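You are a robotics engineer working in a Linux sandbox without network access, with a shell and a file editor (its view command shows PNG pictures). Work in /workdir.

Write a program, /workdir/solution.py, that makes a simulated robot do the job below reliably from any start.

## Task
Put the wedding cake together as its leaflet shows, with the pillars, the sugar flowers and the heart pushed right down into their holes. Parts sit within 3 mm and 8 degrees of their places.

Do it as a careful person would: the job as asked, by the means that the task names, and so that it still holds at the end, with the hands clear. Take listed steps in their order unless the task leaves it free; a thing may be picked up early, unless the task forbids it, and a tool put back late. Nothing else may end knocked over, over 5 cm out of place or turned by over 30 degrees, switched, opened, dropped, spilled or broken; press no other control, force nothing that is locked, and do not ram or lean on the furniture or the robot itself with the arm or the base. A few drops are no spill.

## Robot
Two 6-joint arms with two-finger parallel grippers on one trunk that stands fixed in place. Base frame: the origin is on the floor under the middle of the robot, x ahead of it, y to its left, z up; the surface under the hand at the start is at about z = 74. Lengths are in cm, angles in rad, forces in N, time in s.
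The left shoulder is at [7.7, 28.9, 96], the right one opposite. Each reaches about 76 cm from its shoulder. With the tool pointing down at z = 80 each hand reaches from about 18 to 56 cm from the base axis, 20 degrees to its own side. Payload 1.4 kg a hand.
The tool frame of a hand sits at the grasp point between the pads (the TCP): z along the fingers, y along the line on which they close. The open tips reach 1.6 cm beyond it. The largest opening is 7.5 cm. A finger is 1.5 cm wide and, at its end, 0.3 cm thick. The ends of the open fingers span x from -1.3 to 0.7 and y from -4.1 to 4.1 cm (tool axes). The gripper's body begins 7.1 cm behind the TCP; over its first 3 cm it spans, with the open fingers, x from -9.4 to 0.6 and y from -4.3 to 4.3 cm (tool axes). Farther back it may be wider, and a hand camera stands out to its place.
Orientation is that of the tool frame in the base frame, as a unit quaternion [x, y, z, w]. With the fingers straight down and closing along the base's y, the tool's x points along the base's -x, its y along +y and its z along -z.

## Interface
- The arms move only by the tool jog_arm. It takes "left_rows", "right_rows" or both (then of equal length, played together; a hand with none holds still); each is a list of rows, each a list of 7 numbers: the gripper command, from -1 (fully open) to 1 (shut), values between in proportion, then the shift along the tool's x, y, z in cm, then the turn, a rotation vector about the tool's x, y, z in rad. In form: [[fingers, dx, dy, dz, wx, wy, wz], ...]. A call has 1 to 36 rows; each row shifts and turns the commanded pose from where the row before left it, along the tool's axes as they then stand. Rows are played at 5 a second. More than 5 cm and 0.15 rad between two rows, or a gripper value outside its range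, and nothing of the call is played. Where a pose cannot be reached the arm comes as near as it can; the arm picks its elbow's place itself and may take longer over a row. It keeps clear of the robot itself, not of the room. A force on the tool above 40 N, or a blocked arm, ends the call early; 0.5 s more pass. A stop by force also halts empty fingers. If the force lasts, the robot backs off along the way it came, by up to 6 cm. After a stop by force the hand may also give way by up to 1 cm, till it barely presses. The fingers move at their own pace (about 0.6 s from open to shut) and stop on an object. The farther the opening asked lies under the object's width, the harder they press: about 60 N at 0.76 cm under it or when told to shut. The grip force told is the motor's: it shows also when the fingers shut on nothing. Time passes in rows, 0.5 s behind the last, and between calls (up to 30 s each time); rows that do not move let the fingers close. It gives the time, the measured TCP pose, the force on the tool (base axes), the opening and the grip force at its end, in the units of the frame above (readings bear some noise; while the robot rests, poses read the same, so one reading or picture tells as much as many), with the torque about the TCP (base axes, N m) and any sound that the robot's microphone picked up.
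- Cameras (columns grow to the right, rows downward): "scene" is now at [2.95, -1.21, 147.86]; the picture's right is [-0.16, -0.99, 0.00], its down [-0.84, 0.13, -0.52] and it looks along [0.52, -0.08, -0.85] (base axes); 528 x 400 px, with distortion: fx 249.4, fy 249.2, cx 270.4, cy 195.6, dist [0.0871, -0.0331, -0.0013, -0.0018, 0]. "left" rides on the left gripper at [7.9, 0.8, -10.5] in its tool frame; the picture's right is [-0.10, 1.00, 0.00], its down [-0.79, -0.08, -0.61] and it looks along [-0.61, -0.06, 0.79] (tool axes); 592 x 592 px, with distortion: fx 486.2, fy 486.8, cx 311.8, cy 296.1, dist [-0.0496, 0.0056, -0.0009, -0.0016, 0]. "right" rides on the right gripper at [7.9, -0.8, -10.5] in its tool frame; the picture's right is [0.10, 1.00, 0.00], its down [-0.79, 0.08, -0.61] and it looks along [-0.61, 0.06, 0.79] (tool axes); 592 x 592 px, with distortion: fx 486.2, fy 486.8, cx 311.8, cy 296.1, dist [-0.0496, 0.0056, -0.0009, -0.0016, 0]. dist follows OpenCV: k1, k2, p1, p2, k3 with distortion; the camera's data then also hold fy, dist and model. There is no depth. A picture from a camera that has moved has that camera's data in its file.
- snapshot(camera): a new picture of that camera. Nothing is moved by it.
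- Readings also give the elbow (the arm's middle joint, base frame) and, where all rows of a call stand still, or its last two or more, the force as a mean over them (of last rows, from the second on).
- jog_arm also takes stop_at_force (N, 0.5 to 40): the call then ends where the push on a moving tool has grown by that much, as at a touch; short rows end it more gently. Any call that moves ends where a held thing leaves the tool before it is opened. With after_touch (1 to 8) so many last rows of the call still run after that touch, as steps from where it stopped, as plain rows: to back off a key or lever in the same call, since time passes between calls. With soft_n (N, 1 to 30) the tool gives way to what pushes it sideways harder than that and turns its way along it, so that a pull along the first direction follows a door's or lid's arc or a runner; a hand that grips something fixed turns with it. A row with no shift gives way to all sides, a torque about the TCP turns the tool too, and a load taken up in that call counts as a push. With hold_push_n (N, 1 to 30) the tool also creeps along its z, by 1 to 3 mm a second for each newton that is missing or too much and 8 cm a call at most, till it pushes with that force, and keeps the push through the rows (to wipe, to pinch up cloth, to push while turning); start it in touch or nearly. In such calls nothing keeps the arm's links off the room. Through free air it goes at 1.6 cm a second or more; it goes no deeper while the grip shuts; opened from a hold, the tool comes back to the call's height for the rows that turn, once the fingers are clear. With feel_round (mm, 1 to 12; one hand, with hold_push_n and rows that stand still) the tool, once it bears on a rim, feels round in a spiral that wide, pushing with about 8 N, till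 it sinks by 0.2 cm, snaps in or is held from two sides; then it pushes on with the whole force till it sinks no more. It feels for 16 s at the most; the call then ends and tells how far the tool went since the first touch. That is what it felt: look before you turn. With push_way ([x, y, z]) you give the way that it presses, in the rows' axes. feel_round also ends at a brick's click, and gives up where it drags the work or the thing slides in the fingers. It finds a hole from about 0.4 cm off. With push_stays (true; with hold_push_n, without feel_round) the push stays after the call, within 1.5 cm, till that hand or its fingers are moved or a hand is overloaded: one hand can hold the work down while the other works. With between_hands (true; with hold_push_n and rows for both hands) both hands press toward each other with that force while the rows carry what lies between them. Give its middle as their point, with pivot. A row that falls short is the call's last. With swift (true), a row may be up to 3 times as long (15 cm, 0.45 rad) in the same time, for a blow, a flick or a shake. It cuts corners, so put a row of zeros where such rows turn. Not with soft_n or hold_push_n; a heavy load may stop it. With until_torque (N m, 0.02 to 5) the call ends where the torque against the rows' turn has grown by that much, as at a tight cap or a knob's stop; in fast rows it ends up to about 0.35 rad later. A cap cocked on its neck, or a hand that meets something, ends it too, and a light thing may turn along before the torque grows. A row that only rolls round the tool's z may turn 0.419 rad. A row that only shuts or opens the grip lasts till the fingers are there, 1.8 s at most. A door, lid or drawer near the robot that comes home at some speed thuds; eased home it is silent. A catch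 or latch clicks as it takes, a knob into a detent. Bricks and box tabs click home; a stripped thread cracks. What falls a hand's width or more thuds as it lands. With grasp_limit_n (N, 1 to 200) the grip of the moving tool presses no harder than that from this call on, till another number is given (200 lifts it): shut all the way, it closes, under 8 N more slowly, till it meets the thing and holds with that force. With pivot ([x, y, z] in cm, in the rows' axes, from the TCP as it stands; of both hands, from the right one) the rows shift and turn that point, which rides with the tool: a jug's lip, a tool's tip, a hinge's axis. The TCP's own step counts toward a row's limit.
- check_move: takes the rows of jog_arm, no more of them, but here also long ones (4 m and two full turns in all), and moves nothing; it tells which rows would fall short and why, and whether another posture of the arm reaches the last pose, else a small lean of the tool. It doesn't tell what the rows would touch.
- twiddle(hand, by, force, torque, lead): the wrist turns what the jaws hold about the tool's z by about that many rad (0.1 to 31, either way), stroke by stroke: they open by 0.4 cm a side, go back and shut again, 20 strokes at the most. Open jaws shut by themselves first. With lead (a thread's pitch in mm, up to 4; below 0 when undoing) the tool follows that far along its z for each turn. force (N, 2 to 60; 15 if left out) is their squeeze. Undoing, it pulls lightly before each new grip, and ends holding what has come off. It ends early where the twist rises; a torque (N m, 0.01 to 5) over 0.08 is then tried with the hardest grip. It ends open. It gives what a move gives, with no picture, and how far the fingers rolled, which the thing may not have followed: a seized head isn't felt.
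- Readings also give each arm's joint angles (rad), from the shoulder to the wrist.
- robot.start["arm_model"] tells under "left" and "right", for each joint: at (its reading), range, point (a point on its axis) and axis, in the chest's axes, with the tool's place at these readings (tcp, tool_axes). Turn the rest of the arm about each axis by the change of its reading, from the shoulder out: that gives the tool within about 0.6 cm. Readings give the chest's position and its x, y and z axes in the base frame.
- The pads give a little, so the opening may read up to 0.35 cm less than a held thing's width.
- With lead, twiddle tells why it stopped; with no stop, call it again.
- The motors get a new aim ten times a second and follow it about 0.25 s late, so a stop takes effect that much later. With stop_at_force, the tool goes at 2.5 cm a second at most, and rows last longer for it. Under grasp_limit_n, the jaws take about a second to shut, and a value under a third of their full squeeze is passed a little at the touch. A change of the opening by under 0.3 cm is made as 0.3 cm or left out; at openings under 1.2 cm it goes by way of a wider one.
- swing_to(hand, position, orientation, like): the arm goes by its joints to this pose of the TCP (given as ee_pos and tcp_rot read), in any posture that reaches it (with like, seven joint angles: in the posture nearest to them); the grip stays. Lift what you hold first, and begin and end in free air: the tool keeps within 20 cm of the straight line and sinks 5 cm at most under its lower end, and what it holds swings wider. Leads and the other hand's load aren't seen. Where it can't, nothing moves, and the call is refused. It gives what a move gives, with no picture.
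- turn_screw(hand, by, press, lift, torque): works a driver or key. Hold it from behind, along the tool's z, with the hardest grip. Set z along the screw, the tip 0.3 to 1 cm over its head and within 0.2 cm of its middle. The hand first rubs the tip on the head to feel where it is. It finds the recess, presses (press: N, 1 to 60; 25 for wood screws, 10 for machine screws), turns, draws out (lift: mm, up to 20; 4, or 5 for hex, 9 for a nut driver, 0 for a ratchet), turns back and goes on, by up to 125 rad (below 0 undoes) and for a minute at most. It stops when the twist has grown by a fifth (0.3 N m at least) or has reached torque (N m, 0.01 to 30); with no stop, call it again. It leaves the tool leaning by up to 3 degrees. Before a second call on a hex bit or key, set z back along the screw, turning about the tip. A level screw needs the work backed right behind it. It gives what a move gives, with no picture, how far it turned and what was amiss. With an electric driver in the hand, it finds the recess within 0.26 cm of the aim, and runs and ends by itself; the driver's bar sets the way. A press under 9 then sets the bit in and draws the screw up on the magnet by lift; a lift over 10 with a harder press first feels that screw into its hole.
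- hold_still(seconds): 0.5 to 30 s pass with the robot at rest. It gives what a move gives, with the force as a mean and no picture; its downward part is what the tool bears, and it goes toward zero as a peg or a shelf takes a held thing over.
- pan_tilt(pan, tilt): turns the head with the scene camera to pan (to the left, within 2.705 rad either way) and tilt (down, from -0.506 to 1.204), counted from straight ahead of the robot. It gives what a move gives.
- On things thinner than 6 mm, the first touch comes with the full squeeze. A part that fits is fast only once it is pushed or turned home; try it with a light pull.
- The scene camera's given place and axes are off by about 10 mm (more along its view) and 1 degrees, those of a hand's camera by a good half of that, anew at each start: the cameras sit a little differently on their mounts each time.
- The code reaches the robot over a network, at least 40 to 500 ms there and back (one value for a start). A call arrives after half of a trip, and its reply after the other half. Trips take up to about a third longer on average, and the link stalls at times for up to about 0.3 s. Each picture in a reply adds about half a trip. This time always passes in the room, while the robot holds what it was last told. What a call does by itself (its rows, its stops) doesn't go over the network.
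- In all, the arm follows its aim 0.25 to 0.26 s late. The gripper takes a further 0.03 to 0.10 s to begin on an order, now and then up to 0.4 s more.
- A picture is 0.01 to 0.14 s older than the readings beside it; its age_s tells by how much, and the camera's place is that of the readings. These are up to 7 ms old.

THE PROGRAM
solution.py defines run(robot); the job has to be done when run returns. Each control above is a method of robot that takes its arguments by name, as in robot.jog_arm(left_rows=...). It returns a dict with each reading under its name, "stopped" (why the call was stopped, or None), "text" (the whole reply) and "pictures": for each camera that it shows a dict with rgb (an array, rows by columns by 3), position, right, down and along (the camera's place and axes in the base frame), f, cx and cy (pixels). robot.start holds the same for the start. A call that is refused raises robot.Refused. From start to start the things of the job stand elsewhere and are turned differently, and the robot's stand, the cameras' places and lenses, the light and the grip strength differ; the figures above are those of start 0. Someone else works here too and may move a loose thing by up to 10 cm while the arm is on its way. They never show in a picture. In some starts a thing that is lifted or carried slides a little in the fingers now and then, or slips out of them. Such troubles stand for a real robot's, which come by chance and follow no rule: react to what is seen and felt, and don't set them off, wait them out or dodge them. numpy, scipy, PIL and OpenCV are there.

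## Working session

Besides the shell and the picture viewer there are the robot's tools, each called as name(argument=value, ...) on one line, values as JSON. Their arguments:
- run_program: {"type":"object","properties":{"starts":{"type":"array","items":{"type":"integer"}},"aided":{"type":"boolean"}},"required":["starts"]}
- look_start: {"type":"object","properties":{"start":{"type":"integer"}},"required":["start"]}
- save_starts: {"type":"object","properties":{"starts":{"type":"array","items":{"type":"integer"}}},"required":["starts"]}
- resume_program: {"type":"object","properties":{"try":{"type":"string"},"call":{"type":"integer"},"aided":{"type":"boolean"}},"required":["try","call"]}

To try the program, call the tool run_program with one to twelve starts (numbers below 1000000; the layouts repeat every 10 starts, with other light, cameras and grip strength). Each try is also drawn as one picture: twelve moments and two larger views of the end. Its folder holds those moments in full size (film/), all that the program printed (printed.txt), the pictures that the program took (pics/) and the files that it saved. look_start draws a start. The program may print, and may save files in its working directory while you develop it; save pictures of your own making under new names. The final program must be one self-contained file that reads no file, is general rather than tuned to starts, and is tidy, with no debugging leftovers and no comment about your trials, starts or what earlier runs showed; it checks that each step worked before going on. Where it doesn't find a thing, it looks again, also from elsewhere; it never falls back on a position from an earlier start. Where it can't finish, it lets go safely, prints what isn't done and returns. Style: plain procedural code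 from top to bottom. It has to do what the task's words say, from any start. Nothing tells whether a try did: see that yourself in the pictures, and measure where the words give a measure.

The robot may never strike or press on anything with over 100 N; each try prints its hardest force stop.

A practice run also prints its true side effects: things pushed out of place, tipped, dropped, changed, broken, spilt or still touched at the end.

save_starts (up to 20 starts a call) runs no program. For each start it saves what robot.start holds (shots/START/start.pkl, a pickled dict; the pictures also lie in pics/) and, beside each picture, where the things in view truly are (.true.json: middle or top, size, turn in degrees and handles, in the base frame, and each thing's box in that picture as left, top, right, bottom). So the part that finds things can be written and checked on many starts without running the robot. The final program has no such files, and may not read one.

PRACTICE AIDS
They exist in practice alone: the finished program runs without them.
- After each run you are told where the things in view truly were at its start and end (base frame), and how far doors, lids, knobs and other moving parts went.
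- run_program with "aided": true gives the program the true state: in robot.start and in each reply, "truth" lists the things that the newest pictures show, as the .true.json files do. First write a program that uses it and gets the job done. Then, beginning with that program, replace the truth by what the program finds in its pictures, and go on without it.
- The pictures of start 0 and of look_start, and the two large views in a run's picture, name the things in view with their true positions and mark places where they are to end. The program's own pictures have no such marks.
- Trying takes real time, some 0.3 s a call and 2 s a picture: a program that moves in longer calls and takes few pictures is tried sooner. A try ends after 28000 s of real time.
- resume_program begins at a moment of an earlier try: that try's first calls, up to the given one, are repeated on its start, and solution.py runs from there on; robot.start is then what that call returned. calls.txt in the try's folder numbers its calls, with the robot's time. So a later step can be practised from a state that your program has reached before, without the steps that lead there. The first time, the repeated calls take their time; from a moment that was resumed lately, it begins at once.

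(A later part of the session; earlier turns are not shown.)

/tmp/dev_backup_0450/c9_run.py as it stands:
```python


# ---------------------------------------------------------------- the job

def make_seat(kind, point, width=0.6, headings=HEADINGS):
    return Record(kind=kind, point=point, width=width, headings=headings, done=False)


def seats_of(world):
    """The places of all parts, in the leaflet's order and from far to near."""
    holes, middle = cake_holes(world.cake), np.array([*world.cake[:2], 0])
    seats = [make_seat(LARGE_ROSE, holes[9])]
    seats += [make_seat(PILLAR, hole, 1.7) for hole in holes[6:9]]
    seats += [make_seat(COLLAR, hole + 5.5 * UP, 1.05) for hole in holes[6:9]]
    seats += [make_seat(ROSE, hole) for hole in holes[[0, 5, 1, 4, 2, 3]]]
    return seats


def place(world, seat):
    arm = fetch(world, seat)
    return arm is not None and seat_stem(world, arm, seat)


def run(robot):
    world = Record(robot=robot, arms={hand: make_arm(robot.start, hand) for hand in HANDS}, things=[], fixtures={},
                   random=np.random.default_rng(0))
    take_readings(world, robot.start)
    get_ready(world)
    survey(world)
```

```bash
cd /workdir; ls dev; wc -l dev/c*_*.py; cat dev/c85_seat.py
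```

```text
c15_parts.py
c1_kin.py
c2_move.py
c3_cal.py
c4_plan.py
c55_see.py
c5_grasp.py
c6_start.py
c7_aim.py
c85_seat.py
c8_fetch.py
c9_run.py
e30.py
e31.py
e32.py
e33.py
e34.py
e35.py
e36.py
e37.py
e38.py
e39.py
e40.py
e41.py
e42.py
e43.py
e_tier.py
ed.py
ins.py
layouts.pkl
lg
mk10.py
mock.py
o
off.py
old
sm
st
t_fl.py
t_tr.py
t_yaw.py
x_dev.py
z_end.py
   101 dev/c15_parts.py
   158 dev/c1_kin.py
   210 dev/c2_move.py
   121 dev/c3_cal.py
   195 dev/c4_plan.py
   273 dev/c55_see.py
   101 dev/c5_grasp.py
   158 dev/c6_start.py
   202 dev/c7_aim.py
   347 dev/c85_seat.py
   237 dev/c8_fetch.py
    63 dev/c9_run.py
  2166 total


# ---------------------------------------------------------------- aiming a held part at its seat

HOVER = 1.1


def carried(world, arm, foot, axis):
    """The tool's pose in which its load has this foot and axis, and the yaw of its seat if that matters."""
    thing = held(arm)
    period = 2 * np.pi / thing.kind.turns
    off = (thing.yaw - world.cake[2] + period / 2) % period - period / 2
    rot = tipped_to(axis) @ turn(2, thing.yaw - off * (period > 1)) @ arm.load.frame.T
    return foot - rot @ arm.load.foot, rot


def in_the_open(world, point, eyes):
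    """How widely the lines of sight from these places to the point pass the parts on the cake."""
    way = point + unit(eyes - point)[..., None, :] * np.arange(1.0, 16, 0.5)[:, None]
    return distance_to(solids_of(world, [thing for thing in world.things if thing.seated]), way).min(-1)


def come_over(world, arm, seat):
    """Bring the held part upright over its seat. Tells whether it got there."""
    load = arm.load
    rots = turn(2, world.cake[2] + np.linspace(0, 2 * np.pi, load.kind.turns, endpoint=False)) @ load.frame.T
    hover = seat.point + 1.5 * UP
    scores = seat_scores(world, arm, seat, load.foot, rots) \
        + 0.6 * np.clip(in_the_open(world, hover, hover + rots @ (arm.cam_pos - load.foot)) - 0.8, -1, 0)
    park(world, other_arm(world, arm))
    best = travel_to_best(world, arm, joints_for(arm, seat.point + 2.4 * UP - rots @ load.foot, rots), scores)
    say('  over', best is not None and (scores[best], np.degrees(np.arctan2(*rots[best, 1::-1, 2]))), 't', world.reply['time_s'])  #D
    load.known, load.anchored, world.watching = np.eye(3), False, False
    return best is not None and holds(arm)


def in_picture(arm, q, points):
    """The share of the points that the arm's camera shows, clear of its fingers, in each of these postures."""
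    pos, rot = true_pose(arm, q)
    local = ((points - pos[:, None]) @ rot - arm.cam_pos) @ arm.cam_rot
    x, y = np.abs(local[..., 0] / local[..., 2]), local[..., 1] / local[..., 2]
    return ((x < 0.52) & (y > -0.55) & ((y < -0.17) | (x < 0.18) & (y < 0.15))).mean(1)


def watch(world, arm, seat):
    """Bring the other hand's camera to where it best adds to what is known of the load's place."""
    watcher, (height, radius) = other_arm(world, arm), seat.kind.edge[-1]
    watcher.grip = -1.0
    target = seat.point + 0.5 * UP
    q, rays, distances = viewpoints(world, watcher, target, 18 + radius, 34 + radius)
    doubt = np.einsum("ni,ij,nj->n", rays, arm.load.known, rays) ** -0.5
    points = np.vstack([seat.marks, seat.point + turned((HOVER, radius), (HOVER + height, radius))])
    room = np.minimum(open_view(world, watcher, target, rays), open_view(world, watcher, target + UP, rays) + 0.3)
    scores = np.interp(room, (-2, 0.45, 1.3), (-12, 2, 3)) - 0.07 * distances + 0.5 * ease_of(q) \
        - 3 * np.abs(rays[:, 2] + seat.steepness) - np.log(doubt / doubt.min(initial=9)) + 4 * in_picture(watcher, q, points) - 3
    middles, radii = arm_balls(arm, arm.q, arm.gap)
    in_the_way = between_arms(arm_balls(watcher, q, 7.5), (middles - (seat.travel + 2) * UP, radii)) < 5.5
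    behind = target + rays * (TABLE_Z + 1 - target[2] - HOVER) / rays[:, 2:] + HOVER * UP
    scores -= 4 * in_the_way + (distance_to(world.fixtures["leaflet"], behind) < 0.9)
    for ray in arm.load.rays:
        scores -= 1.5 * np.exp(-(norm(rays - ray) / 0.4) ** 2)
    best = travel_to_best(world, watcher, q, scores)
    say('  watch', best is not None and (rays[best], distances[best], scores[best]), 't', world.reply['time_s'])  #D
    world.watching, world.view_shift = best is not None, None
    arm.load.rays += [rays[best]] if world.watching else []


def blur(load, by):
    """The load's place has become less sure by so much."""
    load.known = np.linalg.inv(np.linalg.inv(load.known) + by ** 2 * np.eye(3))


def doubt_of(load):
    return np.linalg.eigvalsh(np.linalg.inv(load.known)[:2, :2])[1] ** 0.5


def learn(arm, ways, amounts, errors):
    """Take in that the load's foot lies by these amounts farther along these directions than was thought."""
    ways = ways / errors[:, None]
    arm.load.known = arm.load.known + ways.T @ ways
    arm.load.foot = arm.load.foot + np.linalg.solve(arm.load.known, ways.T @ (amounts / errors)) @ arm.rot


def hides(thing, view, point):
    """Whether the thing's lower end comes between the camera and the point."""
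    height, radius = thing.kind.edge[-1]
    local = (point + np.outer(np.arange(0, 15, 0.2), unit(view.pos - point)) - thing.foot) @ frame_of(thing)
    return ((norm(local[:, :2]) < radius) & (local[:, 2] > thing.kind.edge[0][0] - 0.15) & (local[:, 2] < height)).any()


def sight(world, arm, eye, seat, reach):
    """Measure the held part against the holes at its seat in one picture. Gives how far off it was thought to be."""
    load, thing = arm.load, held(arm)
    if eye is arm and load.kind not in TIERS and in_the_open(world, thing.foot + 0.4 * UP, arm.pos + arm.rot @ arm.cam_pos) < 0.3:
        say('    sight hidden')  #D
        return 0.0
    view = look(world, eye)
    if eye is arm and load.kind is MIDDLE_TIER:
        off = held_turn(thing, view)
        keep(view, 'yaw', thing=dev_thing(thing), squash=thing.squash); say('    turn', off and np.degrees(off), 'yaw', np.degrees(thing.yaw + (off or 0)), dev_truth(world, thing))  #D
        load.frame = load.frame @ turn(2, off)
        return 0.0
    error = None if eye is arm else world.view_shift
    if error is None:
        error = hole_shift(view, [mark for mark in seat.marks if not hides(thing, view, mark)], seat.width, 0.9)
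    if error is not None:
        view.pos, load.anchored = view.pos + error, True
        if eye is not arm:
            world.view_shift = error
    shift, axis, clarity = (trace_ribbon if load.kind in TIERS else trace)(view, thing, reach)
    keep(view, 'sight', guess=dev_thing(thing), squash=thing.squash, fit=(thing.foot + shift, axis), marks=seat.marks, width=seat.width, reach=reach, anchored=error is not None)  #D
    if clarity > 0.1 and (error is not None or reach > 0.9):
        ray = unit(thing.foot - view.pos)
        side = unit(np.cross(axis, ray))
        ways = np.array([side, np.cross(ray, side)])
        learn(arm, ways, ways @ shift, np.array([0.03, 0.05 + 0.03 * load.kind.edge[-1][1]]) + 0.22 * (error is None))
        share = 0.5 if eye is arm and reach < 0.9 else 0.8
        load.frame = rotation(share * np.cross(thing.axis, axis) @ arm.rot) @ load.frame
    say('    sight', eye.name[0], error, float(clarity), 'moved', shift, 'tip', held(arm).foot - seat.point, 'axis', held(arm).axis)  #D
    return norm(held(arm).foot - thing.foot)


def measure(world, arm, seat, reach, viewpoints_left):
    """Measure the held part with both hands' cameras, from further viewpoints while it is in doubt or seems far off.

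    Gives the last correction.
    """
    correction = sight(world, arm, arm, seat, reach)
    for moves in range(viewpoints_left + 1):
        if moves or not world.watching:
            watch(world, arm, seat)
        if world.watching:
            correction = sight(world, arm, other_arm(world, arm), seat, reach)
        if correction > 0.8 and moves < viewpoints_left:
            reach = 1.0
            blur(arm.load, 0.6)
            sight(world, arm, arm, seat, reach)
        elif doubt_of(arm.load) < 0.1:
            break
    return correction


def sinking_way(arm):
    """Where the load's foot goes for each cm that it rises when only the shoulder turns."""
    lever = levers(arm, arm.load.foot)[:, 1]
    return lever / lever[2]


def sink(world, arm, z, press):
    """Lower the load's foot to this height and press on a little, by the shoulder alone so that it keeps its aim."""
    lead = (arm.trail * strain(arm, arm.q))[1]
    for extra in (0.0, 0.4):
        depth = held(arm).foot[2] - z + press + extra
        step = -depth / levers(arm, arm.load.foot)[2, 1]
        shares = np.append(np.linspace(0, 1, int(abs(depth) / 0.55) + 3)[1:], [1, 1])
        play(world, arm, arm.q + np.outer(np.append(step * shares + lead, step), np.eye(6)[1]))
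        if held(arm).foot[2] < z + 0.12:
            break


def aim(world, arm, seat, landing, axis):
    """Hold the part so that it will sink to this place with this axis. Tells whether it is known to be there."""
    load, correction = arm.load, 0.0
    slide(world, arm, *carried(world, arm, landing + (HOVER + 0.6) * sinking_way(arm), axis), 0.25)
    blur(load, 0.2)
    for step in range(8):
        correction = measure(world, arm, seat, 1.0 if doubt_of(load) > 0.3 or correction > 0.6 else 0.5, 2 if step < 3 else 0)
        foot = held(arm).foot
        goal = landing + sinking_way(arm) * np.clip(foot[2] - landing[2], HOVER - 0.3, HOVER + 0.3)
        pos, rot = carried(world, arm, goal, axis)
        twist = rotvec(rot @ arm.rot.T)
        say('   aim', step, 'miss', foot - goal, 'twist', twist, 'doubt', doubt_of(load), dev_truth(world, held(arm)))  #D
        if not holds(arm) or step and not load.anchored:
            return False
        if norm(twist[:2]) > 0.2 and clearance(world, arm, joints_for(arm, pos, rot), arm.gap) < 0.3:
            return False
        if step < 4 and norm(twist / [0.06, 0.06, 0.008 * load.kind.turns]) > 1:
            slide(world, arm, pos, rot, 0.25)
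            blur(load, 0.12 + 0.5 * norm(twist))
        elif norm(foot - goal) < 0.08 + 0.01 * step and correction < 0.3:
            break
        else:
            nudge(world, arm, load.foot, landing + sinking_way(arm) * HOVER, 0.05, 0.25, 3)
            blur(load, 0.04 + correction / 2)
    return doubt_of(load) < 0.3 and norm(foot - goal) < 0.3


# ---------------------------------------------------------------- putting a part in its seat

def lower(world, arm, foot):
    slide(world, arm, foot - arm.rot @ arm.load.foot, arm.rot, 0.15, touching=True)


def push_home(world, arm, seat):
    """Push the part down, harder each time, till it is as deep as it should be."""
    bottom = seat.point - seat.travel * UP
    for beyond in (0.5,) if seat.kind is COLLAR else (0.5, 1.2, 2.5):
        lower(world, arm, bottom - beyond * UP)
        say('  push', held(arm).foot - bottom, arm.force, arm.gap, dev_truth(world, make_thing(seat.kind, bottom)))  #D
        if held(arm).foot[2] < bottom[2] + 0.2:
            break


def fit_stem(world, arm, seat, point):
    """Put a stem or a pillar into its hole. Tells whether it went in."""
    if not aim(world, arm, seat, point, UP):
        return False
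    sink(world, arm, point[2], 0.45)
    lower(world, arm, point - 1.3 * UP)
    say('  probe', held(arm).foot - seat.point, arm.force, dev_truth(world, held(arm)))  #D
    if held(arm).foot[2] > point[2] - 0.6:
        return False
    push_home(world, arm, seat)
    return True


def fit_collar(world, arm, seat, point):
    """Hook a collar's low edge beside the pillar's top, swing it against the pillar and tip it down over it."""
    low = arm.side * unit(levers(arm, arm.load.foot)[:, 0])
    slanted = unit(UP + 0.25 * low)
    if not aim(world, arm, seat, point + 0.3 * low - 0.07 * unit(arm.rot[:, 2] * [1, 1, 0]), slanted):
        return False
    sink(world, arm, point[2] - 0.1, 0.35)
    say('  sunk', held(arm).foot - seat.point, dev_truth(world, make_thing(COLLAR, seat.point)))  #D
    lever, lead = levers(arm, arm.load.foot), arm.trail * strain(arm, arm.q)
    swing, drop = -arm.side * (0.9 / norm(lever[:, 0]) + lead[0]), -0.6 / lever[2, 1] + lead[1]
    shares = np.clip(np.arange(1, 10)[:, None] / [4, 3] - [0, 1.5], 0, 1)
    play(world, arm, arm.q + shares * [swing, drop] @ np.eye(2, 6))
    glide(world, arm, [joints_for(arm, *carried(world, arm, point - push * low - depth * UP, axis))
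                       for push, depth, axis in ((0.4, 0.7, slanted), (0.3, 1.1, UP), (0.0, 1.3, UP))], 0.15, touching=True)
    say('  tipped', held(arm).foot - seat.point, arm.force, dev_truth(world, held(arm)))  #D
    if held(arm).foot[2] > point[2] - 0.6:
        return False
    push_home(world, arm, seat)
    return True


def fit_middle_tier(world, arm, seat, point):
    """Slant the tier and put two pegs into their pillars, then let it tip level between loosened fingers."""
    low = max(unit(BUD_HOLES * [1, 1, 0]) @ turn(2, world.cake[2]).T, key=lambda way: abs(way @ arm.rot[:, 1]))
    slanted = unit(UP + 0.17 * low)
    landing = point + 2.3 * (low - norm(held(arm).squash @ arm.rot[:, 1]) * tipped_to(slanted) @ low)
    if not aim(world, arm, seat, landing, slanted):
        return False
    T = lambda s: (keep(look(world, other_arm(world, arm)), 'tier'), say('  ', s, held(arm).foot - landing, arm.force, arm.gap, dev_truth(world, make_thing(MIDDLE_TIER, seat.point - UP))))  #D
    sink(world, arm, landing[2] - 0.65, 0.15)
    T('sunk')  #D
    if held(arm).foot[2] > landing[2] - 0.4:
        return False
    pos, rot, arm.weight = arm.pos, arm.rot, 0.0
    leaning_on = arm.q + joints_for(arm, pos + low, rot) - joints_for(arm, pos, rot)
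    play(world, arm, [leaning_on])
    T('preload')  #D
    arm.grip = 1 - 1.45 / 3.75
    play(world, arm, [leaning_on] * 14)
    T('caged')  #D
    for way in (1.4, 2.0, 2.6):
        slide(world, arm, pos - way * low, rot, 0.15, touching=True)
        view = look(world, other_arm(world, arm))
        view.pos = view.pos + (0 if world.view_shift is None else world.view_shift)
        axis = trace_ribbon(view, make_thing(MIDDLE_TIER, seat.point - 0.9 * UP), 1.2)[1]
        T(('level', axis))  #D
        if axis @ low < 0.05:
            break
    return True


def fit_top_tier(world, arm, seat, point):
    """Put the top tier over the end of the dowel, held so loosely that its hole is round. Let go, it slides down by itself."""
    if not aim(world, arm, seat, point - 0.08 * unit(arm.rot[:, 2] * [1, 1, 0]), UP):
        return False
    set_opening(world, arm, 5.15)
    sink(world, arm, point[2] - 0.55, 0.15)
    say('  sunk', held(arm).foot - seat.point, arm.gap, arm.squeeze, dev_truth(world, make_thing(TOP_TIER, seat.point)))  #D
    blur(arm.load, 0.5)
    measure(world, arm, seat, 1.0, 1)
    say('  seen', held(arm).foot - seat.point, held(arm).axis, dev_truth(world, make_thing(TOP_TIER, seat.point)))  #D
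    off = held(arm).foot - seat.point
    return off[2] < -0.3 and norm(off[:2]) < 0.45


def shows_ribbon(view, tier):
    """Whether the picture shows pink where the tier's ribbon faces the camera."""
    height, radius = tier.kind.ribbon
    facing = np.degrees(np.arctan2(*(view.pos - tier.foot)[1::-1]))
    points = tier.foot + ring(radius, facing + np.linspace(-50, 50, 15)) + (height - np.array([0.4, 0.7, 1.0]))[:, None, None] * UP
    return sample(view, points, colours(view) & (PINK | RED) > 0).mean() > 0.3


def shows_in_place(view, thing, slack):
    """Whether the picture shows the part upright in its place, at most so much too high."""
    if thing.kind.holes:
        holes, width = thing.foot + thing.kind.holes[0] @ frame_of(thing).T, thing.kind.holes[1]
        errors = [hole_shift(view, [hole], width, 1.2) for hole in holes]
        level = all(error is not None for error in errors) and np.ptp(errors, axis=0)[2] < 0.35
        say('  holes', errors)  #D
        shift = -np.mean(errors, 0) if level else None
        if level and thing.kind is TOP_TIER and not shows_ribbon(view, make_thing(TOP_TIER, thing.foot + shift)):
            shift = None
    else:
        shift, quality, _ = match(view, thing, 1.2)
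        say('  quality', quality, _)  #D
        shift = shift if quality > 0.25 else None
    keep(view, 'sits', thing=dev_thing(thing)); say('  SITS', shift, dev_truth(DEV, thing))  #D
    return shift is not None and shift[2] < slack and norm(shift) < 0.9


def sits(world, arm, thing):
    """Whether the part is seen to be down in its place: by the other hand's camera, or else from further sides."""
    watcher = other_arm(world, arm)
    if world.watching and world.view_shift is not None:
        view = look(world, watcher)
        view.pos = view.pos + world.view_shift
        if shows_in_place(view, thing, 0.3):
            return True
    arm.grip = -1.0
    return any(shows_in_place(view, thing, 0.4) for eye in (watcher, arm, watcher)
               for view in look_round(world, eye, grip_point(thing), 20 + thing.kind.spot[1], 2, thing, 0.4))


def put(world, arm, seat):
    """Put the held part in its seat, trying a little to the side if it won't go. Tells whether it sits there."""
    kind = seat.kind
    fit = {COLLAR.name: fit_collar, MIDDLE_TIER.name: fit_middle_tier, TOP_TIER.name: fit_top_tier}.get(kind.name, fit_stem)
    if not come_over(world, arm, seat):
        return False
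    for attempt in range(7):
        entered = fit(world, arm, seat, seat.point + ring(0.1 * attempt ** 0.5 * (attempt > 1), [137.5 * attempt])[0])
        say('  TRY', attempt, held(arm).foot - seat.point, 'IN' if entered else 'out', arm.gap, 't', world.reply['time_s'])  #D
        if entered:
            left, rot = held(arm), arm.rot
            let_go(world, arm, 2.5 if kind is MIDDLE_TIER else 1.0)
            thing = make_thing(kind, seat.point - kind.depth * UP, UP, world.cake[2])
            world.things.append(thing)
            thing.seated = sits(world, arm, thing)
            if thing.seated:
                return True
            forget(world, thing)
            say('  TAKE BACK')  #D
            if not (grip(world, arm, left, rot, in_sight=False) and come_over(world, arm, seat)):
                return False
        elif not (holds(arm) and arm.load.anchored) or held(arm).axis[2] < 0.95 and not come_over(world, arm, seat):
            return False
        else:
            world.watching = False
        blur(arm.load, 0.4)
    return False
```

```bash
cd /workdir; cat dev/c8_fetch.py; cat dev/c9_run.py
```

```text
# ---------------------------------------------------------------- fetching a part

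def forget(world, thing):
    world.things = [other for other in world.things if other is not thing]


def loose(world, kind):
    return [thing for thing in world.things if thing.kind is kind and not thing.seated]


def look_round(world, arm, target, distance, count, without=None, steepness=0.8):
    """Pictures of the target from sides that differ as much as they can."""
    park(world, other_arm(world, arm))
    q, rays, distances = viewpoints(world, arm, target, distance, distance + 12)
    scores = 2 * np.minimum(open_view(world, arm, target, rays, without), 0.8) - 0.07 * distances + 0.5 * ease_of(q) \
        - 2 * np.abs(rays[:, 2] + steepness) + 3
    views = []
    while len(views) < count:
        best = travel_to_best(world, arm, q, scores - 0.2 * norm(q - arm.q))
        if best is None:
            break
        views.append(look(world, arm))
        scores -= 3 * np.exp(-(norm(rays - rays[best]) / 0.55) ** 2)
    return views


def inspect(world, arm, thing):
    """Look closely at how a part lies. Gives it as it is now, or None if it isn't there."""
    arm.grip = -1.0
    views = look_round(world, arm, middle_of(thing), 18 + 1.5 * thing.kind.spot[1], 3, thing)
    forget(world, thing)
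    seen = fit_thing(world, make_thing(thing.kind, thing.foot, thing.axis, thing.yaw), views, 2.0) if views else None
    for v in views: keep(v, 'inspect', thing=dev_thing(seen))  #D
    say('  inspect', arm.name, dev_thing(seen), 'was', middle_of(thing), dev_truth(world, seen))  #D
    if not seen or seen.quality < 0.3 or any(overlap(seen, other) for other in world.things):
        world.refuted.append(thing)
        return None
    if seen.kind is MIDDLE_TIER:
        seen.yaw = tier_turn(make_thing(MIDDLE_TIER, seen.foot), views)
        say('  yaw', seen.yaw and np.degrees(seen.yaw))  #D
        if seen.yaw is None:
            return None
    world.things.append(seen)
    return seen


def holds(arm):
    """Whether the fingers are stopped at about the width of their load."""
    least, most = arm.load.widths
    return max(least - 0.4, 0.2) < arm.gap < 1.15 * most + 0.3


def let_go(world, arm, extra=1.0):
    """Ease off, open the fingers a little and draw back along them."""
    arm.load, arm.weight = None, 0.0
    play(world, arm, [arm.q])
    set_opening(world, arm, arm.gap + extra)
    slide(world, arm, arm.pos - 4.5 * arm.rot[:, 2], arm.rot, 0.35)


def pinch_dowel(world, arm):
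    """Shut the fingers on the middle tier's dowel: hard enough to carry it, but so that the cake keeps no dent.

    They open again at once if they press too hard, or if they stall at the first touch, which tends to end that way.
    """
    limit, needed, touch = MIDDLE_TIER.squeeze + 0.7 * world.slips, 5.0 + 0.7 * world.slips, 1.055
    for attempt in range(14):
        set_opening(world, arm, (4.5, 3.7, 4.2, 3.9, 4.7)[attempt % 5], grasp_limit_n=200)
        wait(world, 0.5)
        set_opening(world, arm, 0, grasp_limit_n=min(limit, 10))
        forces = [arm.squeeze]
        log = ['%.2f/%.1f' % (arm.gap, arm.squeeze)]  #D
        if arm.gap > touch and arm.squeeze < 13 and (attempt < 7 or arm.squeeze > 6.3):
            say('  pinch', *log, 'hangs')  #D
            continue
        too_hard = arm.squeeze > 13 and arm.gap < touch - 0.17
        while len(forces) < 5 and not too_hard:
            wait(world, 0.5)
            too_hard = arm.squeeze > 19 or arm.squeeze > 13 and (arm.gap < 0.9 or forces[-1] > 13)
            forces.append(arm.squeeze)
            log.append('%.2f/%.1f' % (arm.gap, arm.squeeze))  #D
        say('  pinch', *log)  #D
        if too_hard:
            touch -= 0.03
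        elif np.mean(forces[-2:]) > needed:
            return
        else:
            limit, needed = limit + 0.7, needed - 0.3
    set_opening(world, arm, 2.6)


def reach_for(world, arm, thing, rot, in_sight):
    """Bring the open fingers round the part, correcting by the hand's own camera. Tells whether they are there."""
    tried = any(norm(place - grip_point(thing)) < 1 for place, _ in arm.failed)
    for back in (2.0, 0.0):
        if in_sight:
            view = look(world, arm)
            shift, quality, _ = match(view, thing, 1.0)
            if quality < (0.08 if tried else 0.25) and back:
                keep(view, 'last', thing=dev_thing(thing)); say('  last look FAILS', shift, quality, _)  #D
                return False
            shift = tier_shift(view, thing) if thing.kind is MIDDLE_TIER else shift * (quality > 0.25)
            keep(view, 'last', thing=dev_thing(thing)); say('  last look', shift, quality, _)  #D
            thing.foot = thing.foot + shift
        slide(world, arm, grip_point(thing) - rot @ PINCH - back * rot[:, 2], rot, 0.25)
    miss = nudge(world, arm, PINCH, grip_point(thing), 0.12, 0.15, 4)
    say('  at grip', -miss, arm.force)  #D
    if norm(miss) > 0.6:
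        let_go(world, arm, 0)
    return norm(miss) <= 0.6


def grip(world, arm, thing, rot, in_sight=True):
    """Take the part and lift it clear. Tells whether the hand holds it."""
    kind = thing.kind
    arm.grip = 1 - open_gap(thing) / 3.75
    if not (park(world, other_arm(world, arm))
            and travel(world, arm, joints_for(arm, grip_point(thing) - rot @ PINCH - 4.5 * rot[:, 2], rot))
            and reach_for(world, arm, thing, rot, in_sight)):
        say('  not reached')  #D
        return False
    if kind is MIDDLE_TIER:
        pinch_dowel(world, arm)
    else:
        set_opening(world, arm, 0, grasp_limit_n=kind.squeeze)
        wait(world, 1.5 if kind in TIERS else 0.5)
    frame = rot.T @ frame_of(thing)
    pinch = (grip_point(thing) - arm.pos) @ arm.rot * [1, 0, 1]
    arm.load = Record(kind=kind, foot=pinch - thing.grip * frame[:, 2], frame=frame, widths=thing.widths, rays=[])
    if holds(arm):
        arm.weight = kind.weight
        top, rot = arm.pos + lift_for(world, thing) * UP, arm.rot
        slide(world, arm, top + 0.5 * UP, rot, 0.25)
        if arm.pos[2] < top[2] - 0.5:
            slide(world, arm, top + 1.5 * UP, rot, 0.25)
    keep(look(world, arm), 'lifted'); say('  lifted gap', arm.gap, arm.squeeze, 'lean', np.arctan2(-frame[0, 2], -frame[2, 2]), 'pinch', pinch, dev_truth(world, held(arm)))  #D
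    if holds(arm):
        forget(world, thing)
        return True
    world.slips += kind is MIDDLE_TIER and arm.weight > 0 and world.slips < 2
    let_go(world, arm, open_gap(thing) - arm.gap)
    return False


def free_spots(world, room):
    """Places on the table with so much room round them, spread over it."""
    points = grid_around(*world.cake[:2], 24, 55)[::3, ::3].reshape(-1, 3) + TABLE_Z * UP
    inside = np.array([cv2.pointPolygonTest(world.table, tuple(point[:2]), True) for point in points])
    solids = [(*solid[:-1], 999) for solid in solids_of(world, world.things)]
    spare = np.minimum(distance_to(solids, points + 200 * UP), inside - 1) - room
    scores = np.where(spare > 0, np.minimum(spare, 2.5) - 0.1 * norm(points[:, :2] - [32, 0]), -99)
    spots = []
    while len(spots) < 10 and scores.max() > -99:
        spots.append(points[scores.argmax()])
        scores[norm(points - spots[-1]) < 7] = -99
    return spots


def lay_down(world, arm, merits):
    """Put the held part on the table so that it can be taken anew, in a better way."""
    load, kind = arm.load, arm.load.kind
    headings, leans = (a.ravel() for a in np.meshgrid(HEADINGS[::2], np.radians(np.arange(-50, 66, 5.0))))
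    rest = np.pi / 2 if kind in (HEART, PILLAR) else LYING * (kind in FLOWERS)
    rots = np.vstack([leaning(headings, leans), turn(2, HEADINGS) @ load.frame.T])
    axes, width = rots @ load.frame[:, 2], load.widths[1]
    tilts = np.arccos(axes[:, 2].clip(-1, 1))
    points = np.vstack([points for _, points in kind.looks] + [0 * UP]) - kind.middle * UP
    heights = 0.15 - np.array([(points @ tipped_to(axis)[2]).min() for axis in axes])
    middle, options = load.foot + kind.middle * load.frame[:, 2], []
    for spot in free_spots(world, kind.spot[1] + 1.8):
        pos = spot + heights[:, None] * UP - rots @ middle
        room = rate(world, arm, pos, rots, ((0, 0, width + 1.5), (3, 0, width), (0, 4.5, width + 1.5)))
        scores = np.where(room < 0.8, -99, 0.3 * room - 3 * np.abs(tilts - rest + 0.1 * (kind in FLOWERS)))
        for _ in range(6 if rest else 1):
            best = scores.argmax()
            if scores[best] < -50:
                break
            way = unit(axes[best] * [1, 1, 0])
            thing = posed(make_thing(kind, spot), np.sin(rest) * way + np.cos(rest) * UP, np.arctan2(way[1], way[0]))
            thing.foot[2] += resting_height(world, thing) - middle_of(thing)[2]
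            options.append((scores[best] + max(best_grasp(world, thing, merits).score, -2), thing, pos[best], rots[best]))
            scores[unit(axes * [1, 1, 0]) @ way > 0.8] = -99
    if options:
        scores, things, pos, rots = zip(*options)
        best = travel_to_best(world, arm, joints_for(arm, np.array(pos) + 3 * UP, np.array(rots)), np.array(scores) - max(scores))
        if best is not None:
            slide(world, arm, pos[best] + 0.5 * UP, rots[best], 0.3)
            nudge(world, arm, 0 * UP, pos[best], 0.4, 0.12, 3)
            say('  lay down', dev_thing(things[best]), 'score', scores[best], 'tilt', np.degrees(np.arccos((rots[best] @ load.frame)[2, 2])), 'n', len(options), arm.pos - pos[best])  #D
            let_go(world, arm, 1.5)
            world.things.append(things[best])
            return
    say('  NO LAY DOWN', len(options))  #D
    let_go(world, arm)


def plan_fetch(world, things, merits):
    """The best grip on any of these parts: one that leads to the seat (`direct`), or else one for laying it down anew."""
    for rank, planner in enumerate((lambda world, thing: best_grasp(world, thing, merits), grasp_to_lay_down, grasp_in_corner)):
        plan = max((planner(world, thing) for thing in things), key=lambda plan: plan.score)
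        plan.direct, plan.rank = rank == 0, rank
        if plan.score > 0:
            break
    return plan


def fetch(world, seat):
    """Get a part for the seat into a hand that can put it there. Gives that arm, or None."""
    kind, merits = seat.kind, seat_merits(world, seat)
    say('FETCH', kind.name, seat.point, {h: m.max(1).round(1) for h, m in merits.items()})  #D
    for _ in range(10):
        things = loose(world, kind)
        if not things:
            find_again(world, kind)
            continue
        plan = plan_fetch(world, [thing for thing in things if thing.foot[2] > CAKE_TOP - 1] or things, merits)
        arm = plan.arm if plan.score > -4 else world.arms[HANDS[int(plan.thing.foot[1] < 0)]]
        thing, rank = inspect(world, arm, plan.thing), plan.rank
        if not thing:
            find_again(world, kind, middle_of(plan.thing))
            continue
        plan = plan_fetch(world, [thing], merits)
        if plan.rank > rank and plan_fetch(world, loose(world, kind), merits).rank < plan.rank:
            continue
        say('  plan', plan.score, plan.rank, plan.score > -4 and plan.arm.name + str(plan.rank or '') + 's' * (plan.grip == 1), 't', world.reply['time_s'])  #D
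        if plan.score > -4:
            thing.grip, thing.widths = plan.grip, plan.widths
            if grip(world, plan.arm, thing, plan.rot):
                if plan.direct:
                    return plan.arm
                lay_down(world, plan.arm, merits)
            else:
                plan.arm.failed.append((grip_point(thing), plan.rot))
            thing.grip, thing.widths = kind.grip, kind.widths
    return None


# ---------------------------------------------------------------- the job

def make_seat(kind, point, marks=None, width=0.6, steepness=0.45):
    """A place for a part: where its foot goes in, and the holes by which that place is recognised."""
    return Record(kind=kind, point=point, marks=np.array([point]) if marks is None else marks, width=width,
                  steepness=steepness, travel={COLLAR.name: 3.0, TOP_TIER.name: 0.3}.get(kind.name, kind.depth))


def seats_of(world):
    """The places of all parts, in the leaflet's order and from far to near."""
    holes, middle = cake_holes(world.cake), np.array([*world.cake[:2], 0])
    bores = holes[6:9] + (PILLAR_TOP - CAKE_TOP) * UP
    bud_holes = middle + MIDDLE_TOP * UP + BUD_HOLES * [1, 1, 0] @ turn(2, world.cake[2]).T
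    return [make_seat(LARGE_ROSE, holes[9]),
            *[make_seat(PILLAR, hole, width=1.7) for hole in holes[6:9]],
            *[make_seat(COLLAR, bore, width=1.05, steepness=0.4) for bore in bores],
            *[make_seat(ROSE, hole) for hole in holes[[0, 5, 1, 4, 2, 3]]],
            make_seat(MIDDLE_TIER, middle + PILLAR_TOP * UP, bores, 1.05, 0.22),
            make_seat(TOP_TIER, middle + DOWEL_TOP * UP, bud_holes, steepness=0.35),
            *[make_seat(BUD, hole) for hole in bud_holes],
            make_seat(HEART, middle + SUMMIT * UP)]


def place(world, number):
    """Fill a seat, starting over where something goes wrong. Tells whether its part is seen to sit in it."""
    for _ in range(4):
        for arm in world.arms.values():
            take_over(world, arm)
        seat = seats_of(world)[number]
        arm = fetch(world, seat)
        if arm is None:
            break
        if put(world, arm, seat):
            return True
        last_place = arm.pos
        say('  PUT FAILED', bool(arm.load), arm.gap)  #D
        if arm.load and holds(arm):
            slide(world, arm, arm.pos + 2.5 * UP, arm.rot, 0.25)
            lay_down(world, arm, seat_merits(world, seat))
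        arm.load, arm.weight, arm.grip = None, 0.0, -1.0
        follow_cake(world)
        find_again(world, seat.kind, last_place)
    return False


def run(robot):
    world = Record(robot=robot, arms={hand: make_arm(robot.start, hand) for hand in HANDS}, things=[], fixtures={},
                   refuted=[], slips=0, random=np.random.default_rng(0))
    take_readings(world, robot.start)
    if not get_ready(world):
        print("Nothing is done: the bottom tier was not found.")
        return
    survey(world)
    names = [seat.kind.name for seat in seats_of(world)]
    done = 0
    while done < len(names) and place(world, done):
        done += 1
    for arm in world.arms.values():
        arm.grip = -1.0
        park(world, arm)
    print("Not put in place: " + ", ".join(names[done:]) + "." if done < len(names) else "The cake is put together.")
```

```bash
cd /workdir; grep -n -A14 "def fit_top_tier" dev_bak_1/c85_seat.py; cat dev/e42.py dev/e_tier.py dev/e35.py; cat dev/c15_parts.py; cat mk
```

```text
261:def fit_top_tier(world, arm, seat, point):
262-    """Rest the top tier's hole lightly on the dowel, down which it slides by itself."""
263-    if not aim(world, arm, seat, point, UP):
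264-        return False
265-    sink(world, arm, point[2], 0.25)
266-    keep(look(world, other_arm(world, arm)), 'tier'); say('  sunk', held(arm).foot - seat.point, arm.force, dev_truth(world, make_thing(TOP_TIER, seat.point)))  #D
267-    return True
268-
269-
270-def shows_in_place(view, thing, slack):
271-    """Whether the picture shows the part upright in its place, at most so much too high."""
272-    if thing.kind.holes:
273-        holes, width = thing.foot + thing.kind.holes[0] @ frame_of(thing).T, thing.kind.holes[1]
274-        errors = [hole_shift(view, [hole], width, 1.2) for hole in holes]
275-        level = all(error is not None for error in errors) and np.ptp(errors, axis=0)[2] < 0.35
def run(robot):
    w = restart(robot, '047', 13); arm, thing, rot = to_dowel(w)
    gf = lambda: '%.2f/%.1f' % (arm.gap, arm.squeeze)
    s0 = spacing(w, arm, thing); dent = 0
    for L, a in [(8, 4.5), (8, 3.7), (8, 5.3), (7, 4.5)] * 3 + [(9, 4.5), (9, 3.7), (9, 5.3), (9, 2.2)]:
        set_opening(w, arm, a, grasp_limit_n=200); wait(w, .5); g = arm.gap; t0 = w.reply['time_s']
        set_opening(w, arm, 0, grasp_limit_n=L); r = [gf()]; F = [0, arm.squeeze]
        while len(F) < 5 or max(F[-2:]) > 13:
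            if arm.squeeze > 13 and (arm.gap < 0.9 or F[-2] > 13): r.append('BAD'); break
            wait(w, .5); F.append(arm.squeeze); r.append(gf())
        if max(F) > 19 or arm.gap < .93:
            set_opening(w, arm, 2.6); wait(w, 2); dent = 1 - spacing(w, arm, thing) / s0; r.append('dent %.0f' % (100 * dent))
        say('L', L, '%.1f' % g, *r)
        if not dent < .1: break
    arm.grip = 1 - 2.8 / 3.75; slide(w, arm, arm.pos - 5 * rot[:, 2], rot, .3)
def to_dowel(w):
    thing = loose(w, MIDDLE_TIER)[0]; merits = seat_merits(w, w.seats[13])
    for _ in range(4):
        arm = plan_fetch(w, [thing], merits).arm; seen = inspect(w, arm, thing)
        if not seen: find_again(w, MIDDLE_TIER, middle_of(thing)); thing = loose(w, MIDDLE_TIER)[0]; continue
        thing = seen; plan = plan_fetch(w, [thing], merits); rot = plan.rot; arm = plan.arm; park(w, other_arm(w, arm))
        arm.grip = 1 - 2.6 / 3.75; travel(w, arm, joints_for(arm, grip_point(thing) - rot @ PINCH - 4.5 * rot[:, 2], rot))
        if match(look(w, arm), thing, 1.0)[1] > .25: break
    for back in (2., 0.):
        s = tier_shift(look(w, arm), thing)
        if s is not None: thing.foot = thing.foot + s
        slide(w, arm, grip_point(thing) - rot @ PINCH - back * rot[:, 2], rot, .25)
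    nudge(w, arm, PINCH, grip_point(thing), .1, .15, 3)
    return arm, thing, rot
def spacing(w, arm, t):
    v = look(w, arm); H = t.foot + BUD_HOLES @ frame_of(t).T; H = H[np.argsort(norm(H - v.pos))[:2]]
    got = [find_hole(v, h, .6, 1.2) for h in H]
    return np.nan if any(g is None for g in got) else float(norm(got[0] - got[1]) / 7.794)
def run(robot):
    steps(fresh(robot), range(19))


# ---------------------------------------------------------------- the parts

GREEN, BLUE, WHITE, WOOD, LEAF, YELLOW, PINK, RED, DARK = 2 ** np.arange(9)
PINCH = np.array([-0.15, 0.0, 1.0])  # the point between the pads at which parts are held


def ring(radius, degrees):
    return radius * np.column_stack([np.cos(np.radians(degrees)), np.sin(np.radians(degrees)), np.zeros(len(degrees))])


def turned(*profile):
    """Points on a body of revolution, from its (height, radius) pairs."""
    return np.vstack([ring(radius, np.arange(0, 360, 22.5)) + height * UP for height, radius in profile])


STEM = ((0, 0.15), (0.12, 0.25), (1.4, 0.25))
BUD_HOLES = ring(4.5, [60, 300, 180]) + 6.7 * UP


def flower(name, count, colour, radius, height, grip):
    head = turned(*[(2.3 + (height - 2.3) * h, radius * r) for h, r in
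                    ((0, 0.4), (0.18, 0.78), (0.42, 1), (0.68, 0.95), (0.88, 0.68), (1, 0.3))])
    return Record(name=name, count=count, shape=((0, 2.4, 0.25), (2.4, height, radius)), grip=grip,
                  widths=(1.3 * radius, 2 * radius), squeeze=40, lean=0.5, headings=HEADINGS, turns=36,
                  fallen=((-UP, 0.02),), weight=0, depth=2.4, edge=STEM, ribbon=None, holes=None, middle=(2.3 + height) / 2,
                  spot=(colour | LEAF, radius, (75.2, 76.2, 77.4, 78.2)),
                  looks=((colour, head), (WHITE, turned((0, 0.25), (2.0, 0.25))),
                         (LEAF, turned((2.15, 0.3), (2.45, 0.55 * radius)))))


# shape: cylinders (from, to, radius) above the foot. grip: the height at which it is gripped.
# fallen: an axis that it may have when it has fallen over, and how unlikely that is.
# widths: the least and most that it measures there. lean, headings: how the hand best leans on it, from which sides.
# turns: in how many turns about its axis it looks the same. depth: how far it goes into or over its place.
# edge: the profile (height, radius) of its lower end. ribbon: the same of a tier's ribbon's upper edge.
# holes: the places and the width of the holes in its top.
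# spot: the colour, radius and levels at which its `middle` is searched. looks: convex pieces and their colours.
LARGE_ROSE = flower("large rose", 1, RED, 2.05, 5.4, 3.9)
ROSE = flower("rose", 6, PINK, 1.35, 4.4, 3.55)
BUD = flower("rosebud", 3, YELLOW, 1.15, 4.1, 3.45)
HEART_EDGE = ((0.3, 2.4), (1.75, 3.85), (2.05, 4.55), (1.75, 5.3), (1.0, 5.55))
HEART = Record(name="heart", count=1, shape=((0, 2.6, 0.3), (2.6, 5.6, 2.1)), grip=4.6,
               widths=(0.7, 4.1), squeeze=30, lean=0.55, headings=HEADINGS[::9], turns=2,
               fallen=((AHEAD, 0.2),), weight=0, depth=1.6, edge=STEM, ribbon=None, holes=None,
               middle=4.2, spot=(YELLOW, 1.2, (74.8, 79.8)),
               looks=((YELLOW, np.array([(x, side * y, z) for y, z in HEART_EDGE for x in (-0.35, 0.35) for side in (-1, 1)])),
                      (YELLOW, turned((1.6, 0.55), (2.5, 0.55)))))
PILLAR = Record(name="pillar", count=3, shape=((0, 12.5, 0.8),), grip=9.0,
                widths=(1.3, 1.6), squeeze=40, lean=0.3, headings=HEADINGS, turns=36,
                fallen=((AHEAD, 0.1),), weight=0, depth=7.0, edge=((0, 0.52), (0.6, 0.8), (3.5, 0.8)), ribbon=None,
                holes=([12.5 * UP], 1.05), middle=8.0, spot=(WHITE, 0.8, (74.8, 82.5)), looks=((WHITE, turned((3.0, 0.8), (12.5, 0.8))),))
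COLLAR = Record(name="collar", count=3, shape=((0, 1.6, 1.35),), grip=1.1,
                widths=(2.2, 2.7), squeeze=40, lean=0.4, headings=HEADINGS, turns=36,
                fallen=(), weight=0, depth=5.5, edge=((0, 1.35), (1.6, 1.35)), ribbon=None, holes=None,
                middle=0.8, spot=(YELLOW, 1.45, (75.0,)),
                looks=((YELLOW, turned((0, 1.35), (1.6, 1.35))), (~YELLOW, turned((0.9, 0.55)))))
MIDDLE_TIER = Record(name="middle tier", count=1,
                     shape=((0, 1.0, 5.0), (1.0, 1.4, 6.9), (1.4, 6.7, 6.1), (6.7, 9.5, 0.6)), grip=7.9,
                     widths=(0.9, 1.2), squeeze=8, lean=0.6, headings=HEADINGS[3::6], turns=3,
                     fallen=(), weight=4.0, depth=1.0, edge=((1.0, 6.9), (1.4, 6.9)), ribbon=(2.95, 6.0),
                     holes=(BUD_HOLES, 0.6), middle=4.0, spot=(WHITE | PINK, 6.8, (78.0,)),
                     looks=((WHITE | PINK, turned((1.0, 6.9), (1.4, 6.9), (6.3, 6.1), (6.7, 5.7))),))
TOP_TIER = Record(name="top tier", count=1, shape=((0, 5.2, 2.85),), grip=3.9,
                  widths=(4.3, 5.5), squeeze=4, lean=0.5, headings=HEADINGS, turns=36,
                  fallen=(), weight=0.75, depth=2.8, edge=((0, 2.9), (0.3, 2.95)), ribbon=(1.5, 2.75),
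                  holes=([5.2 * UP], 0.6), middle=2.6, spot=(WHITE | PINK, 3.0, (76.6,)),
                  looks=((WHITE | PINK, turned((0.1, 2.95), (4.9, 2.75), (5.2, 2.45))),))
FLOWERS = (LARGE_ROSE, ROSE, BUD)
TIERS = (MIDDLE_TIER, TOP_TIER)  # these are soft, and narrower along the closing line while they are gripped
KINDS = (*TIERS, PILLAR, HEART, COLLAR, *FLOWERS)


def make_thing(kind, foot, axis=UP, yaw=0.0):
    return Record(kind=kind, foot=np.array(foot, float), axis=unit(axis), yaw=yaw, grip=kind.grip, widths=kind.widths,
                  squash=np.eye(3), seated=False, quality=0.0)


def middle_of(thing):
    return thing.foot + thing.kind.middle * thing.axis


def tipped_to(axis):
    """The least rotation that takes the vertical to this axis."""
    hinge = np.array([-axis[1], axis[0], 0.0])
    return rotation((unit(hinge) if norm(hinge) > 1e-6 else np.array([1.0, 0, 0])) * np.arctan2(norm(hinge), axis[2]))


def frame_of(thing):
    return tipped_to(thing.axis) @ turn(2, thing.yaw)


def held(arm):
    """The arm's load, which is known in the tool frame, as a thing in the base frame."""
    frame = arm.rot @ arm.load.frame
    spoke = frame[:, 0] @ tipped_to(frame[:, 2])
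    thing = make_thing(arm.load.kind, arm.pos + arm.rot @ arm.load.foot, frame[:, 2], np.arctan2(spoke[1], spoke[0]))
    if thing.kind in TIERS:
        thing.squash -= np.clip(1 - (arm.gap + 0.03) / thing.kind.widths[1], 0, 0.25) * np.outer(arm.rot[:, 1], arm.rot[:, 1])
    return thing
#!/bin/bash
cd /workdir; cat dev/c1_kin.py dev/c15_parts.py $(python3 -c "import glob;print(*sorted(glob.glob('dev/c[2-9]*_*.py'),key=lambda f:f.replace('_','!')))") dev/x_dev.py "$@" dev/z_end.py > /workdir/solution.py; python3 -m py_compile solution.py; rm -f v/a.png
```

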